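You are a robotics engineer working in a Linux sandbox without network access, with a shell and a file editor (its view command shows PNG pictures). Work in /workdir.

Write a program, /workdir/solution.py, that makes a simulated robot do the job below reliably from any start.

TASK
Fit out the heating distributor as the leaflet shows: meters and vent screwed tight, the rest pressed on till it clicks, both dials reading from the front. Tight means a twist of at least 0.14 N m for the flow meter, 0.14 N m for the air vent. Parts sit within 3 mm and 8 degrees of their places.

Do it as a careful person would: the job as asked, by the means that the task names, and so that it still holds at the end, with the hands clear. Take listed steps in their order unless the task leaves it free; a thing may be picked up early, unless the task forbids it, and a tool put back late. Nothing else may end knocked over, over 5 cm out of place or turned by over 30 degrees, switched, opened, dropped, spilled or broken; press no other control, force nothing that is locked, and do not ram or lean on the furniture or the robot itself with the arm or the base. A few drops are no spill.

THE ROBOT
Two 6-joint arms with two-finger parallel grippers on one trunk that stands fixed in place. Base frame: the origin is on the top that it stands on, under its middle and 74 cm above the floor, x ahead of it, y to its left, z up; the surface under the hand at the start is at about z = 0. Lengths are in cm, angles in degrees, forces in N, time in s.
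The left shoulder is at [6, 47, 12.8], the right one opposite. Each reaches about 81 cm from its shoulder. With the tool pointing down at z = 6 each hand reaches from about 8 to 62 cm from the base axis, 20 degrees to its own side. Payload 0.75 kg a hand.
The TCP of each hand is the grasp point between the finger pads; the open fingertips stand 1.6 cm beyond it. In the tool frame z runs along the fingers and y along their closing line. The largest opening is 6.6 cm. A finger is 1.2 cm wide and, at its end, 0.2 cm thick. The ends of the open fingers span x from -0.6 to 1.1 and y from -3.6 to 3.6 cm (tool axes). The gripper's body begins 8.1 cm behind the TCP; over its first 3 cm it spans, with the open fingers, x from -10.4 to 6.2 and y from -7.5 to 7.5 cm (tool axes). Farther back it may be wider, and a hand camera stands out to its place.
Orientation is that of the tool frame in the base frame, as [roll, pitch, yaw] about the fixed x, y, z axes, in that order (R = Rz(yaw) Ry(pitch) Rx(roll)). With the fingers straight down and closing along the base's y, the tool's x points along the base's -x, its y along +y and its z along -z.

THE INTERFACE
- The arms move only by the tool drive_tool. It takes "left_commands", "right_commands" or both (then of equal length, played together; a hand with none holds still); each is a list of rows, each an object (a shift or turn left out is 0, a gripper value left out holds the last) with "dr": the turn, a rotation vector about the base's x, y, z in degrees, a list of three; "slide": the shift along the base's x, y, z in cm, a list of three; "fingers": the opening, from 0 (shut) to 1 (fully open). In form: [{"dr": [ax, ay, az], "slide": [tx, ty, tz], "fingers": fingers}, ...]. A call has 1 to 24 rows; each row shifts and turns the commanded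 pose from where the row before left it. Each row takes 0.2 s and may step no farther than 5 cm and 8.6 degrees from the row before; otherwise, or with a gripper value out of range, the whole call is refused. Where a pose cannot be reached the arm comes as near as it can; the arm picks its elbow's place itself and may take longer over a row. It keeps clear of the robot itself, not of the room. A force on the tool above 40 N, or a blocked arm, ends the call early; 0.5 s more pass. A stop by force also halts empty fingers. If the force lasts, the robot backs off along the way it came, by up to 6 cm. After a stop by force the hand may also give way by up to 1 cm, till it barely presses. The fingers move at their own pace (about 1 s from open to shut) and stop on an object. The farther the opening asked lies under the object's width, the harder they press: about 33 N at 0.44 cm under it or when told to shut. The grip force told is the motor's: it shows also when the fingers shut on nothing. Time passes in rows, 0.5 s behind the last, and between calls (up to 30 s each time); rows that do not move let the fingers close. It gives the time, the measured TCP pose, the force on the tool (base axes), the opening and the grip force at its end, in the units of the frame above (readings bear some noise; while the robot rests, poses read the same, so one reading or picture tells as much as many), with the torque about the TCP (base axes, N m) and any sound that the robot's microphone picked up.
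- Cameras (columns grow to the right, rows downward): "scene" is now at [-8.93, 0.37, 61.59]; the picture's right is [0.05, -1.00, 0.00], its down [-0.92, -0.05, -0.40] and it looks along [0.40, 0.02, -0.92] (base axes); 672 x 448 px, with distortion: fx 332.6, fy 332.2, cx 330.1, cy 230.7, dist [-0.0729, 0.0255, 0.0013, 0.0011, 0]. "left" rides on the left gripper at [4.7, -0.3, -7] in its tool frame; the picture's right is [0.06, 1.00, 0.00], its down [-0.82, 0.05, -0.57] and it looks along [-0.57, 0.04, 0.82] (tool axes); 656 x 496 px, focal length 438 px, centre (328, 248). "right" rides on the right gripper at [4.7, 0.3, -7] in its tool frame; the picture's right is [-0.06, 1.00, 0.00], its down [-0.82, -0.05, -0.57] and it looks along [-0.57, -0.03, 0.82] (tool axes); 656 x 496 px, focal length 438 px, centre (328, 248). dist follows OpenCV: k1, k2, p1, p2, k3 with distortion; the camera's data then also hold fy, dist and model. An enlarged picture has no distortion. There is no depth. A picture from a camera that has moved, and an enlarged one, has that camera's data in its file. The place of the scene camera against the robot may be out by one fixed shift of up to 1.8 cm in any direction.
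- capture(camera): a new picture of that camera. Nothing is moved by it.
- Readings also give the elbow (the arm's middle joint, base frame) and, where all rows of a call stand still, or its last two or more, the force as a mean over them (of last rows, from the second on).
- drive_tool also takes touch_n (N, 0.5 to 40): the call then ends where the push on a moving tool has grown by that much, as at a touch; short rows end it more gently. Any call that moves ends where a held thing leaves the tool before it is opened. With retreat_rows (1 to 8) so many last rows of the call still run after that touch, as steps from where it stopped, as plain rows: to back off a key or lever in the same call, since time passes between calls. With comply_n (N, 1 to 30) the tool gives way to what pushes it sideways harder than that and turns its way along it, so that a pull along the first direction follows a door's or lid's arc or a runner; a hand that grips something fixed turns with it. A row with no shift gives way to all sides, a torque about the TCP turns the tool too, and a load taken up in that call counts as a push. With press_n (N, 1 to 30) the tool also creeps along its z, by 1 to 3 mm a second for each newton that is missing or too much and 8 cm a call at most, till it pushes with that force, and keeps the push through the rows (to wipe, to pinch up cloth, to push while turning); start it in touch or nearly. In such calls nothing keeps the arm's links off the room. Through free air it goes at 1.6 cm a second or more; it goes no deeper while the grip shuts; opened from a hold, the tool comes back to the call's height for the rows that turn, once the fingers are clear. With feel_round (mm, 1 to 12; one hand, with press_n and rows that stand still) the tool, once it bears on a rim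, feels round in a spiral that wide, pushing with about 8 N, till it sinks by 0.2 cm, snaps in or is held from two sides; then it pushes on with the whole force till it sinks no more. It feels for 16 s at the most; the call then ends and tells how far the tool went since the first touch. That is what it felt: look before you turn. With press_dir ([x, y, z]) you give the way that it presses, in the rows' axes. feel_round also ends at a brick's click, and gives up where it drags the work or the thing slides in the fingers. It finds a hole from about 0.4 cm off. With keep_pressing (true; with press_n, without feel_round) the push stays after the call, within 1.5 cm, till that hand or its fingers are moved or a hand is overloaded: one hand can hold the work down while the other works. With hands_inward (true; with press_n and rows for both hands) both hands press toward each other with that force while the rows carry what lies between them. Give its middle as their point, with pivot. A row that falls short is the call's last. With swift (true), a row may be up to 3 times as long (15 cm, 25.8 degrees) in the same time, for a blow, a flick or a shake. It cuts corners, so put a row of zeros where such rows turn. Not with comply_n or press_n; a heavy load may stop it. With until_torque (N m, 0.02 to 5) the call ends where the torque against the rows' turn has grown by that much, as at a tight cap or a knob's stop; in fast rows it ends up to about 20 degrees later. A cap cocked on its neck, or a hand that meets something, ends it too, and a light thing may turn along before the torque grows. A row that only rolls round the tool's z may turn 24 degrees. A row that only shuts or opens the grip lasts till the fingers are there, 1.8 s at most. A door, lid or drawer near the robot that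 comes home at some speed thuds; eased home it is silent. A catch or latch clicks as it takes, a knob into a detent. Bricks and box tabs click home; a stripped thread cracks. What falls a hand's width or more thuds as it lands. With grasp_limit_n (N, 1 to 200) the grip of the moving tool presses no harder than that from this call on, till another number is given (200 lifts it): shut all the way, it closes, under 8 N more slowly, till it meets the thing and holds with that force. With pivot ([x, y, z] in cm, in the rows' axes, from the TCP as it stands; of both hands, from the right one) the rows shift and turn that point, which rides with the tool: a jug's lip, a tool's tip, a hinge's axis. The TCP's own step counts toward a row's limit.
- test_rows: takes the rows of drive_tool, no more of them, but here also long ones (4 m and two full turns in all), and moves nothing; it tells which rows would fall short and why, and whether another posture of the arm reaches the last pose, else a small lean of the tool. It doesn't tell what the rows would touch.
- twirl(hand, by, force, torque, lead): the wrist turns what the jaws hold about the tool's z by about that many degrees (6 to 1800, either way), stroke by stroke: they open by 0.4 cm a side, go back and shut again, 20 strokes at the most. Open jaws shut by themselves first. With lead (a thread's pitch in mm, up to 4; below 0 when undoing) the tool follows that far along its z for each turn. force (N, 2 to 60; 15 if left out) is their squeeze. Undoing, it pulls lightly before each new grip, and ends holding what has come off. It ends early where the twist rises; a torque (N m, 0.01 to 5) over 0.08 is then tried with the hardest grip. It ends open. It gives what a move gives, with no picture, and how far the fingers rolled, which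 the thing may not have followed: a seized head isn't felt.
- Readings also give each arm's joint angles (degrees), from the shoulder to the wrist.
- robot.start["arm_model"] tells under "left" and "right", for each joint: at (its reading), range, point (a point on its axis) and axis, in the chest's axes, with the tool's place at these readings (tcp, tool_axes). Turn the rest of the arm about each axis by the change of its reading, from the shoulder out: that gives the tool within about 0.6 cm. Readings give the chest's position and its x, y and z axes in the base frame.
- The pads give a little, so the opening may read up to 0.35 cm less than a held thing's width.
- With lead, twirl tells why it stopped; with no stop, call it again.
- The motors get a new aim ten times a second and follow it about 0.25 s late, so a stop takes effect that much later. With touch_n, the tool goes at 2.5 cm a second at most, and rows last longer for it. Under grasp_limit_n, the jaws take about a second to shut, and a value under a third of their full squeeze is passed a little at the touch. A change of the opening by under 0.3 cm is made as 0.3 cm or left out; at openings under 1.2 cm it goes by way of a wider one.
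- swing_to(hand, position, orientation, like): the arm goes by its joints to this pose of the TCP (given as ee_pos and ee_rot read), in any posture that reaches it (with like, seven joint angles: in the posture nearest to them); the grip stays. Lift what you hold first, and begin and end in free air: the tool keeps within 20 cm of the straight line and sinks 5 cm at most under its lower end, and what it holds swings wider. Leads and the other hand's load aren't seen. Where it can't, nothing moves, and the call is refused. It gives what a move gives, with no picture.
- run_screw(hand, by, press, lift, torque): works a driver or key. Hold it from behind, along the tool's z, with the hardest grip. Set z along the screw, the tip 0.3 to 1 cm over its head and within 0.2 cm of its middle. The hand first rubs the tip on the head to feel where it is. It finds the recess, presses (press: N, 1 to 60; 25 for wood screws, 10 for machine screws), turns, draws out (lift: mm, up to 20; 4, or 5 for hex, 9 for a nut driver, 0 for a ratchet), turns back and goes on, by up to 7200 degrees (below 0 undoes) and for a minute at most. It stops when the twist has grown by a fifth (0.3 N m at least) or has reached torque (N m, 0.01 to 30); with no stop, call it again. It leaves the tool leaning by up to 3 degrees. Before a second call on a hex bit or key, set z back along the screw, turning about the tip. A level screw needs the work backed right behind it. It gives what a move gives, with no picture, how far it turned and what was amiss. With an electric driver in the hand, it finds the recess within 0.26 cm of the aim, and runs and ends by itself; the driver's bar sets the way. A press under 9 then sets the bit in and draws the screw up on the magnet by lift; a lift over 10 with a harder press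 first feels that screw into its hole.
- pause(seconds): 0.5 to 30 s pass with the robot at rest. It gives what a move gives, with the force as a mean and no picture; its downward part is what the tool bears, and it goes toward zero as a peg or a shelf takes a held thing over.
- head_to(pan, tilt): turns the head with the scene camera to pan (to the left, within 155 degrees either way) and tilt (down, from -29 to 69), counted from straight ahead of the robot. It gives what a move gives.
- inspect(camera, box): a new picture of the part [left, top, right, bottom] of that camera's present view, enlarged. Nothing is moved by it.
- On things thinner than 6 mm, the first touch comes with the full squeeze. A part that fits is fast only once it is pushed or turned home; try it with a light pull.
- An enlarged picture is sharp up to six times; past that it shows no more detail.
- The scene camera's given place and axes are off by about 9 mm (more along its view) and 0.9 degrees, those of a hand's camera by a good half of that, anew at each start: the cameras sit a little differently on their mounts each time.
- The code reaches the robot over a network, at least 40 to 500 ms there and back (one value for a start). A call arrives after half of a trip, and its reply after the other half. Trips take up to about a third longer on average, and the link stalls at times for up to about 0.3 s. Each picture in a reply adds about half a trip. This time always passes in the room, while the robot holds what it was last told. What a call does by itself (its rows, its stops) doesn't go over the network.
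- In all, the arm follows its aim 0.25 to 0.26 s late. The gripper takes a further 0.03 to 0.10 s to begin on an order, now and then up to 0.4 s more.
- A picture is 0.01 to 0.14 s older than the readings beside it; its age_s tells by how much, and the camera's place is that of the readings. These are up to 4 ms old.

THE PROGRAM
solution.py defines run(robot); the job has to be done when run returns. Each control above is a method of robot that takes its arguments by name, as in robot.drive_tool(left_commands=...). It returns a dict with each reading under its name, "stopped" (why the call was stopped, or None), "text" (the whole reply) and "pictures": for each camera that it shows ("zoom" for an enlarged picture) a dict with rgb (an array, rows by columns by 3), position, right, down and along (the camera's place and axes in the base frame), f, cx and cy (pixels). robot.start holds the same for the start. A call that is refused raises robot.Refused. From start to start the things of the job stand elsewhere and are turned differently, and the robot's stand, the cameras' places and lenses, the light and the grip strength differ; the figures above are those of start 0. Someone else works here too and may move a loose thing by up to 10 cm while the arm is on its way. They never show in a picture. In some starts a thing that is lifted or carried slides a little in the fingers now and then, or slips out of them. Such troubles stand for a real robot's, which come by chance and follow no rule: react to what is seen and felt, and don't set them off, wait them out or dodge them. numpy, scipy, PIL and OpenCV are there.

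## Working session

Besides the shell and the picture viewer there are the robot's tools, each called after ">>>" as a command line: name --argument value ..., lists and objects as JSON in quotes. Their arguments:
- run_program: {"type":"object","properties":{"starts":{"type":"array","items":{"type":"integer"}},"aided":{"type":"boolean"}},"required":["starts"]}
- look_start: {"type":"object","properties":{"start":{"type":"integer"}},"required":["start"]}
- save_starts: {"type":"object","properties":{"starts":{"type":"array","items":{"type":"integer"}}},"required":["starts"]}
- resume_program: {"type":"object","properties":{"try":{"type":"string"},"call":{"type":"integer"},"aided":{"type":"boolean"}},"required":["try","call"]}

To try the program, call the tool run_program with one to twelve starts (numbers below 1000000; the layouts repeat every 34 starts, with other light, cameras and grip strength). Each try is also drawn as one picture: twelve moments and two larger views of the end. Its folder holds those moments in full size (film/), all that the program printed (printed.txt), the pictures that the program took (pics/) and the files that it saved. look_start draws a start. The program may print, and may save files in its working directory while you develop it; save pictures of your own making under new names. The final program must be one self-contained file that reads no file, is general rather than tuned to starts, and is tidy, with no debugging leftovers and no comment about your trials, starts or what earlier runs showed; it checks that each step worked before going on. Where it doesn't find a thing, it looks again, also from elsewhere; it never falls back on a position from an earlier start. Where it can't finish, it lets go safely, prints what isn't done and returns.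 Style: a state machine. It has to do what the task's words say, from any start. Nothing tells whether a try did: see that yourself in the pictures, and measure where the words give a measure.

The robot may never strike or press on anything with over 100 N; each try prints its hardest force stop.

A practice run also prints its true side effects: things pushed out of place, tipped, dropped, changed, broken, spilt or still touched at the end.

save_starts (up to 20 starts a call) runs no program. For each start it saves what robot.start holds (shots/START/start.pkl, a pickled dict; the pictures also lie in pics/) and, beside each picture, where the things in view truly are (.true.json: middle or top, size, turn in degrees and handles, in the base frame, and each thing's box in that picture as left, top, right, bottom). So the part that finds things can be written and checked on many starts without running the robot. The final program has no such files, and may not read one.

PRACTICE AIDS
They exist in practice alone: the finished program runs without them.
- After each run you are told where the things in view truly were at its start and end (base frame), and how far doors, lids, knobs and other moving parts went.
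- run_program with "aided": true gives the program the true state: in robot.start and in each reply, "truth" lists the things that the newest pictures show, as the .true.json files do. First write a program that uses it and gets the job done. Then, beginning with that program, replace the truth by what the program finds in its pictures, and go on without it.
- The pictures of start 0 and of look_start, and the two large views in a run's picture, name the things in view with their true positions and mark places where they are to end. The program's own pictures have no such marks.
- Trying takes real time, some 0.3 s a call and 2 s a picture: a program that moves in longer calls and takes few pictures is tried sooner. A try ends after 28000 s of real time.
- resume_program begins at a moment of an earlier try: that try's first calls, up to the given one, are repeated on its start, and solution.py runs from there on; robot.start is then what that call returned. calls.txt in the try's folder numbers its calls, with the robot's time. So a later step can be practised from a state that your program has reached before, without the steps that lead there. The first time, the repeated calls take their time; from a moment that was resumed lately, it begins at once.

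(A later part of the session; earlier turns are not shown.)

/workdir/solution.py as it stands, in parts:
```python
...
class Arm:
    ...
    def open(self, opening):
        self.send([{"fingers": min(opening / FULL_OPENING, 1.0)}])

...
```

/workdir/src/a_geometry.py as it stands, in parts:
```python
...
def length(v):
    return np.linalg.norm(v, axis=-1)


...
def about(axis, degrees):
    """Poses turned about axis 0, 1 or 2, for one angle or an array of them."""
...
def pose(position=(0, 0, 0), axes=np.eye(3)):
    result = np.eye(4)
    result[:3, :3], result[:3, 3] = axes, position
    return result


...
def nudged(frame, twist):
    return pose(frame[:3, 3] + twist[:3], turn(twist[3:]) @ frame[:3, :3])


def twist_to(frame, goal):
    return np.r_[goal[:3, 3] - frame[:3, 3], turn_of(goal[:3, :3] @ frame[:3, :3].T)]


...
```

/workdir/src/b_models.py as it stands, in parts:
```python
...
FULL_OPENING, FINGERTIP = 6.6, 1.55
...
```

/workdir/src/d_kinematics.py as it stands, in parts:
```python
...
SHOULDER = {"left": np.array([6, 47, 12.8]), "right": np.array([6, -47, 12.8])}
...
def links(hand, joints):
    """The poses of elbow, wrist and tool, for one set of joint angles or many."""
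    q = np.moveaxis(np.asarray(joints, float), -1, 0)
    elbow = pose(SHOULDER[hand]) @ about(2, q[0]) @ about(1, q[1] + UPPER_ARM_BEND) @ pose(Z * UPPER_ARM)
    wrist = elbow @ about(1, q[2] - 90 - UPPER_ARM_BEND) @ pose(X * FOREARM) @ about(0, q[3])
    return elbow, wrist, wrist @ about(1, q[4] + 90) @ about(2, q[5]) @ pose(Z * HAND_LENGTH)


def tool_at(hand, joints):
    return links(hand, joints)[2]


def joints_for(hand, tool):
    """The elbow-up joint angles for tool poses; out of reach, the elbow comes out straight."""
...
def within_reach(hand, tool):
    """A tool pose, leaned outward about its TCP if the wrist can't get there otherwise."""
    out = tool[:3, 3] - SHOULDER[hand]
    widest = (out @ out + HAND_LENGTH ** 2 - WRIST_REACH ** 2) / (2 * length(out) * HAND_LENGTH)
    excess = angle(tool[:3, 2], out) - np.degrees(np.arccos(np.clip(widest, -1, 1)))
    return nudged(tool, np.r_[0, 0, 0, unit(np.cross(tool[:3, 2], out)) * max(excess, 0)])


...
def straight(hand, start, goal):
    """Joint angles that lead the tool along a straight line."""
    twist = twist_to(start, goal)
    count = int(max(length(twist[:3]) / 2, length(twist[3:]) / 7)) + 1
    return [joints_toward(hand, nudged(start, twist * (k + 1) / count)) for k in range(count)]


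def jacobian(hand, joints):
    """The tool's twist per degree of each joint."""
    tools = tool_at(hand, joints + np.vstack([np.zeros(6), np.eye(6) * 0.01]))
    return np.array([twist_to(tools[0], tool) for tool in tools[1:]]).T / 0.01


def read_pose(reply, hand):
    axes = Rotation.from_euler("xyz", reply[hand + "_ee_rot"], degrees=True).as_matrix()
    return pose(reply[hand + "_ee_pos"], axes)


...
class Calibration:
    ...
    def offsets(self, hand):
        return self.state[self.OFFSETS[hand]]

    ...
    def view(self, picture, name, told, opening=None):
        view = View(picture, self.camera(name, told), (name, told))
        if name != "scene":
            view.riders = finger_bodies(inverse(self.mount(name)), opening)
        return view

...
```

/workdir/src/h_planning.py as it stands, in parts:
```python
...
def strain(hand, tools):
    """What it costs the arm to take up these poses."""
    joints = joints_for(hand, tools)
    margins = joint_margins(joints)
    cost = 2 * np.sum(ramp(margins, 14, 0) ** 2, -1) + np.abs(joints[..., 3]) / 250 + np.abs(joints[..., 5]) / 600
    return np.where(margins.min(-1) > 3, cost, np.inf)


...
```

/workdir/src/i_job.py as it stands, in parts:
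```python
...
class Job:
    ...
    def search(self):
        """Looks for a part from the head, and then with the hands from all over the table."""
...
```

```bash
cd /workdir
cat > src/e_arm.py <<'E'
# ------------------------------------------------------------------- the arm

STIFFNESS = np.radians([43, 265, 227, 10.4, 37, 10.4]) * 100    # N cm per degree of each joint
HAND_WEIGHT = 6.5
ROW_SHIFT, ROW_TURN, CALL_ROWS = 4.0, 8.3, 24


class Mishap(Exception):
    """A step didn't go as it should."""


class Overload(Mishap):
    """The robot stopped a move because of the force on the tool."""


def joint_loads(hand, joints, force, point):
    """The torque in N cm that each joint needs for the tool to put a force on a point."""
    slopes = jacobian(hand, joints)
    return np.degrees(slopes[:3].T @ force) + slopes[3:].T @ np.cross(point - tool_at(hand, joints)[:3, 3], force)


def lag(hand, joints, ways):
    """By how much the command leads each joint when that last moved this way (-1 to 1)."""
    elbow, wrist, tool = links(hand, joints)
    out, hand_middle = about(2, joints[0])[:3, 0], wrist[:3, 3] * 0.55 + tool[:3, 3] * 0.45
    masses = ((0.8, SHOULDER[hand] * 0.3 + elbow[:3, 3] * 0.7), (0.75, (elbow + wrist)[:3, 3] / 2), (0.7, hand_middle))
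    load = sum(0.0981 * mass * (centre - SHOULDER[hand]) @ out for mass, centre in masses)
    sag = wrist[:3, :2].T @ np.cross(hand_middle - wrist[:3, 3], HAND_WEIGHT * Z) / STIFFNESS[3:5]
    middle = np.array([0, -0.17 * load, -0.43, *sag, 0])
    return middle + ways * np.array([0.13, 0.52 + 0.097 * load, 0.42, 0.15, 0.21, 0.14])


class Arm:
    """Moves one arm in true joint angles, allowing for its offsets, sag and friction."""

    def __init__(self, robot, hand, calibration):
        self.robot, self.hand, self.calibration = robot, hand, calibration
        self.clicked = False
        self.note(robot.start)
        self.command = tool_at(hand, self.read + lag(hand, self.read, np.zeros(6)))

    def note(self, reply):
        self.read = joints_for(self.hand, read_pose(reply, self.hand))
        self.opening, self.torque = reply[self.hand + "_width"], np.array(reply[self.hand + "_torque"])
        self.listen(reply)

    def listen(self, reply):
        heard = str(reply.get("heard"))
        if "snap" in heard or "pop" in heard:
            self.clicked = heard.rfind("snap") > heard.rfind("pop")

    @property
    def joints(self):
        return self.read + self.calibration.offsets(self.hand)

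    @property
    def tool(self):
        return tool_at(self.hand, self.joints)

    def drive(self, commands, opening=None, then=(), **options):
        """Leads the command through these poses; `then` are further rows."""
        commands = list(commands)
        while commands:
            rows, command = [], self.command
            while commands and len(rows) < CALL_ROWS - len(then):
                twist = twist_to(command, commands[0])
                count = int(max(length(twist[:3]) / ROW_SHIFT, length(twist[3:]) / ROW_TURN)) + 1
                rows.append({"slide": (twist[:3] / count).tolist(), "dr": (twist[3:] / count).tolist()})
                command = commands.pop(0) if count == 1 else nudged(command, twist / count)
            if opening is not None:
                rows[0]["fingers"] = min(opening / FULL_OPENING, 1.0)
            rows += [] if commands else then
            reply = self.robot.drive_tool(**{self.hand + "_commands": rows}, **options)
            self.note(reply)
            reset = reply["stopped"] or "commanded pose is now" in reply["text"]
            self.command = tool_at(self.hand, self.read) if reset else command
            if reply["stopped"]:
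                raise (Overload if "force" in reply["stopped"] else Mishap)(reply["stopped"])

    def follow(self, path, opening=None, pace=1.0, free=True):
        """Runs through true joint angles. In `free` air it learns from where the arm comes to rest."""
        path = np.vstack([self.joints, path]) - self.calibration.offsets(self.hand)
        commands = []
        for a, b in zip(path, path[1:]):
            ways = np.clip((b - a) / 0.08, -1, 1)
            trail = tool_at(self.hand, np.linspace(a, b, 5))
            twists = np.array([twist_to(p, q) for p, q in zip(trail, trail[1:])])
            count = max(length(twists[:, :3]).sum() / ROW_SHIFT, length(twists[:, 3:]).sum() / ROW_TURN) / pace
            stops = np.linspace(a, b, int(1.1 * count) + 2)[1:]
            commands += [tool_at(self.hand, stop + lag(self.hand, stop, ways)) for stop in stops]
        self.drive(commands, opening)
        if free:
            gain = np.interp(np.ptp(path, axis=0).max(), (2, 12), (0.4, 0.8)) * (np.abs(path[-1] - path[-2]) > 0.12)
            error = np.clip(self.read - path[-1], -2, 2)
            self.command = tool_at(self.hand, joints_for(self.hand, self.command) + gain * error)

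    def glide(self, *goals, **options):
        """Moves the tool along straight lines through true poses."""
        legs = zip((self.tool, *goals), goals)
        self.follow([joints for start, goal in legs for joints in straight(self.hand, start, goal)], **options)

    def miss(self, goal, upright=1.0):
        """How far the tool is from a pose, a degree counting as a millimetre and height by a factor."""
        twist = twist_to(self.tool, within_reach(self.hand, goal))
        return max(length(twist[:3] * [1, 1, upright]), length(twist[3:]) / 10)

    def settle(self, goal, tolerance, tries=3, upright=1.0):
        for _ in range(tries):
            if self.miss(goal, upright) > tolerance:
                self.glide(goal)

    def push(self, goal, force, point):
        """Holds the tool at a pose while it puts a force on a point, winding the joints up to match."""
        joints = joints_for(self.hand, goal) - self.calibration.offsets(self.hand)
        wind = joint_loads(self.hand, joints, force, point) / STIFFNESS
        self.drive([tool_at(self.hand, joints + wind + lag(self.hand, joints, np.clip(wind / 0.2, -1, 1)))])

    def fingers(self, opening, **options):
        """Opens or shuts the hand, with the arm slack where it stands."""
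        slack = tool_at(self.hand, self.read + lag(self.hand, self.read, np.zeros(6)))
        self.drive([slack], then=[{"fingers": min(opening / FULL_OPENING, 1.0)}], **options)

    def look(self):
        reply = self.robot.capture(camera=self.hand)
        self.listen(reply)
        return self.calibration.view(reply["pictures"][self.hand], self.hand, self.read, self.opening)


E
cat dev/t_plan.py; cat dev/ds.py; python3 - <<'E'
import pickle
for s in (0,1,2,3,4,5,6,17):
    try:
        d=pickle.load(open(f'/workdir/shots/{s}/start.pkl','rb')); print(s,d['left_ee_pos'],d['right_ee_pos'],d['pictures']['left']['f'],d['pictures']['scene']['f'])
    except Exception as e: print(s,e)
E
ls shots
```

```text
from ds import *
class FA:
    def __init__(s,h): s.hand=h; s.joints=joints_for(h,PARKED[h])
def world_of(s):
    d,cal,v,hv=quick(s); W=World(cal); W.learn_sites(v); W.find_leaflet(v); W.survey(v); return W
def lean_of(frame,tool): return LEANS[nearest_lean(inverse(frame)@tool)]
if __name__=='__main__':
  for s in [int(a) for a in sys.argv[1:]] or STARTS:
    W=world_of(s); arms={h:FA(h) for h in HANDS}; out=[]; t0=time.time(); n=0
    for kind in KINDS:
        supply=SHOULDER["left" if sum(p.pose[1,3] for p in W.loose(kind))>0 else "right"]
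        for i in sorted(range(len(kind.seats)),key=lambda i:-length(W.seat(kind,i)[:3,3]-supply)):
            txt=kind.name.split()[-1][:3]+':'
            for step in range(5):
                if not W.loose(kind): txt+='none'; break
                P=Plan(W,kind,i); n+=1; st,part=min([(P.best_pick(p,arms),p) for p in W.loose(kind)],key=lambda c:c[0].cost)
                if np.isinf(st.cost): txt+='INF(%s tilt %d)'%(W.middle_of(part)[:2].round(),angle(part.pose[:3,2],Z)); W.parts.remove(part); break
                g=squared_up(inverse(W.grasp_frame(part))@st.tool); d,seat=P.best_drop(part,arms[st.hand],g)
                txt+='%s%d[%d/%d]'%(st.hand[0].upper(),round(st.cost),angle(st.tool[:3,2],-Z),angle(d.tool[:3,2],-Z) if d.tool is not None else -1)
                if np.isinf(d.cost): txt+='NODROP'; W.parts.remove(part); break
                if seat:
                    W.parts.remove(part); h=min(HANDS,key=lambda h:P.driving[h].min()); l=LEANS[P.driving[h].argmin()]
                    txt+='!' if P.finishing[st.hand][nearest_lean(g)]<P.regrasp else h[0]+('%d'%l if l else '')
                    if kind in TURNED: txt+='(%d)'%np.ptp(P.best_stroke(None)[2])
                    break
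                part.pose=tidied(kind,d.tool@inverse(g)); txt+='>' if part.pose[2,2]>0.9 else '~'
            W.parts.append(Part(kind,pose(kind.seats[i]),seat=i,home=True)); out.append(txt)
    print(s,'%.0fs/%d'%(time.time()-t0,n),' '.join(out))
from lib import *
STARTS=[0,2,3,4,6,7,9,11,13,14,15,16]
def load(s):
    d=pickle.load(open(f'/workdir/runs/014_start{s}/data.pkl','rb')); d['start']=pickle.load(open(f'/workdir/shots/{s}/start.pkl','rb')); return d
def fixed(cal):
    B=cal.site(BENCH); D=cal.site(DISTRIBUTOR)
    return [Body(DISTRIBUTOR,D),*(Body(b,D) for b in DISTRIBUTOR_FEET),*(Body(b,cal.leaf) for b in LEAFLET if hasattr(cal,'leaf')),*(Body(b,np.eye(4)) for b in STANDS)]
def calibrated(s,bench=True):
    d=load(s); cal=Calibration(d['start']); sup=[]
    for h,i in zip(HANDS,(0,7)): f=cal.see_fingers(d['hand'][i],h); sup.append('F%d'%(f.support*100 if f else 0))
    v=cal.view(mosaic(d['plain'],d['scene']),'scene',camera_pose(d['plain']))
    balance(v,pose([32,0,0]),[])
    B,sb=find_site(v,BENCH_MARKS,np.arange(-30,31,1.5)); cal.set_site(BENCH,B,2); balance(v,B,[])
    D,sd=find_site(v,DISTRIBUTOR_MARKS,np.arange(0,360,3)); cal.set_site(DISTRIBUTOR,D,2); sup.append('%.2f %.2f'%(sb,sd))
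    mk=lambda p:cal.view(p,p['hand'],p['read'],p['w'])
    for w in [v]+d['hand']+[v]:
        w=w if w is v else mk(w); w.camera=cal.camera(*w.source)
        f=cal.see(w,DISTRIBUTOR); g=(bench or w is v) and cal.see(w,BENCH,[Body(DISTRIBUTOR,cal.site(DISTRIBUTOR))]); sup.append('%d/%d'%(f.support*100 if f else 0,g.support*100 if g else 0))
    return d,cal,v,[mk(p) for p in d['hand']],' '.join(sup)
def quick(s):
    import os
    f=f'/tmp/cal{s}.pkl'
    if not os.path.exists(f):
        d,cal,v,hv,sup=calibrated(s); pickle.dump((cal.state,cal.spread),open(f,'wb'))
    d=load(s); cal=Calibration(d['start']); cal.state,cal.spread=pickle.load(open(f,'rb'))
    v=cal.view(mosaic(d['plain'],d['scene']),'scene',camera_pose(d['plain'])); hv=[cal.view(p,p['hand'],p['read'],p['w']) for p in d['hand']]
    for w in [v]+hv: balance(w,cal.site(BENCH),fixed(cal))
    cal.leaf,sc=find_site(v,LEAFLET_MARKS,cal.state[35]+np.arange(-3,3.1,1)); cal.ls=(round(sc,2),place(inverse(cal.site(BENCH)),cal.leaf[:3,3])[:2])
    return d,cal,v,hv
def u8(v): v.rgb=np.clip(v.rgb/max(1,v.gain[1]),0,255).astype(np.uint8); return v
COL=dict(zip(KINDS,[(0,255,0),(0,255,255),(255,255,0),(255,0,255),(0,160,0),(0,255,255),(255,128,0)]))
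0 [26.99, 31.95, 34.66] [30.07, -46.97, 32.64] 437.7 332.6
1 [37.32, 42.1, 28.39] [30.05, -46.98, 32.65] 437.7 351.1
2 [29.8, 19.14, 26.23] [39.64, -47.02, 25.79] 437.7 317.9
3 [30.83, 17.47, 26.23] [32.25, -14.7, 26.23] 437.7 305.9
4 [28.48, 30.74, 35.15] [30.03, -46.98, 32.64] 437.7 350.0
5 [30.1, 37.68, 32.17] [30.06, -47.01, 32.65] 437.7 374.4
6 [31.45, 16.36, 26.26] [39.67, -47.02, 25.9] 437.7 316.4
17 [Errno 2] No such file or directory: '/workdir/shots/17/start.pkl'
0
1
10
11
12
13
14
15
16
2
3
4
5
6
7
8
9
```

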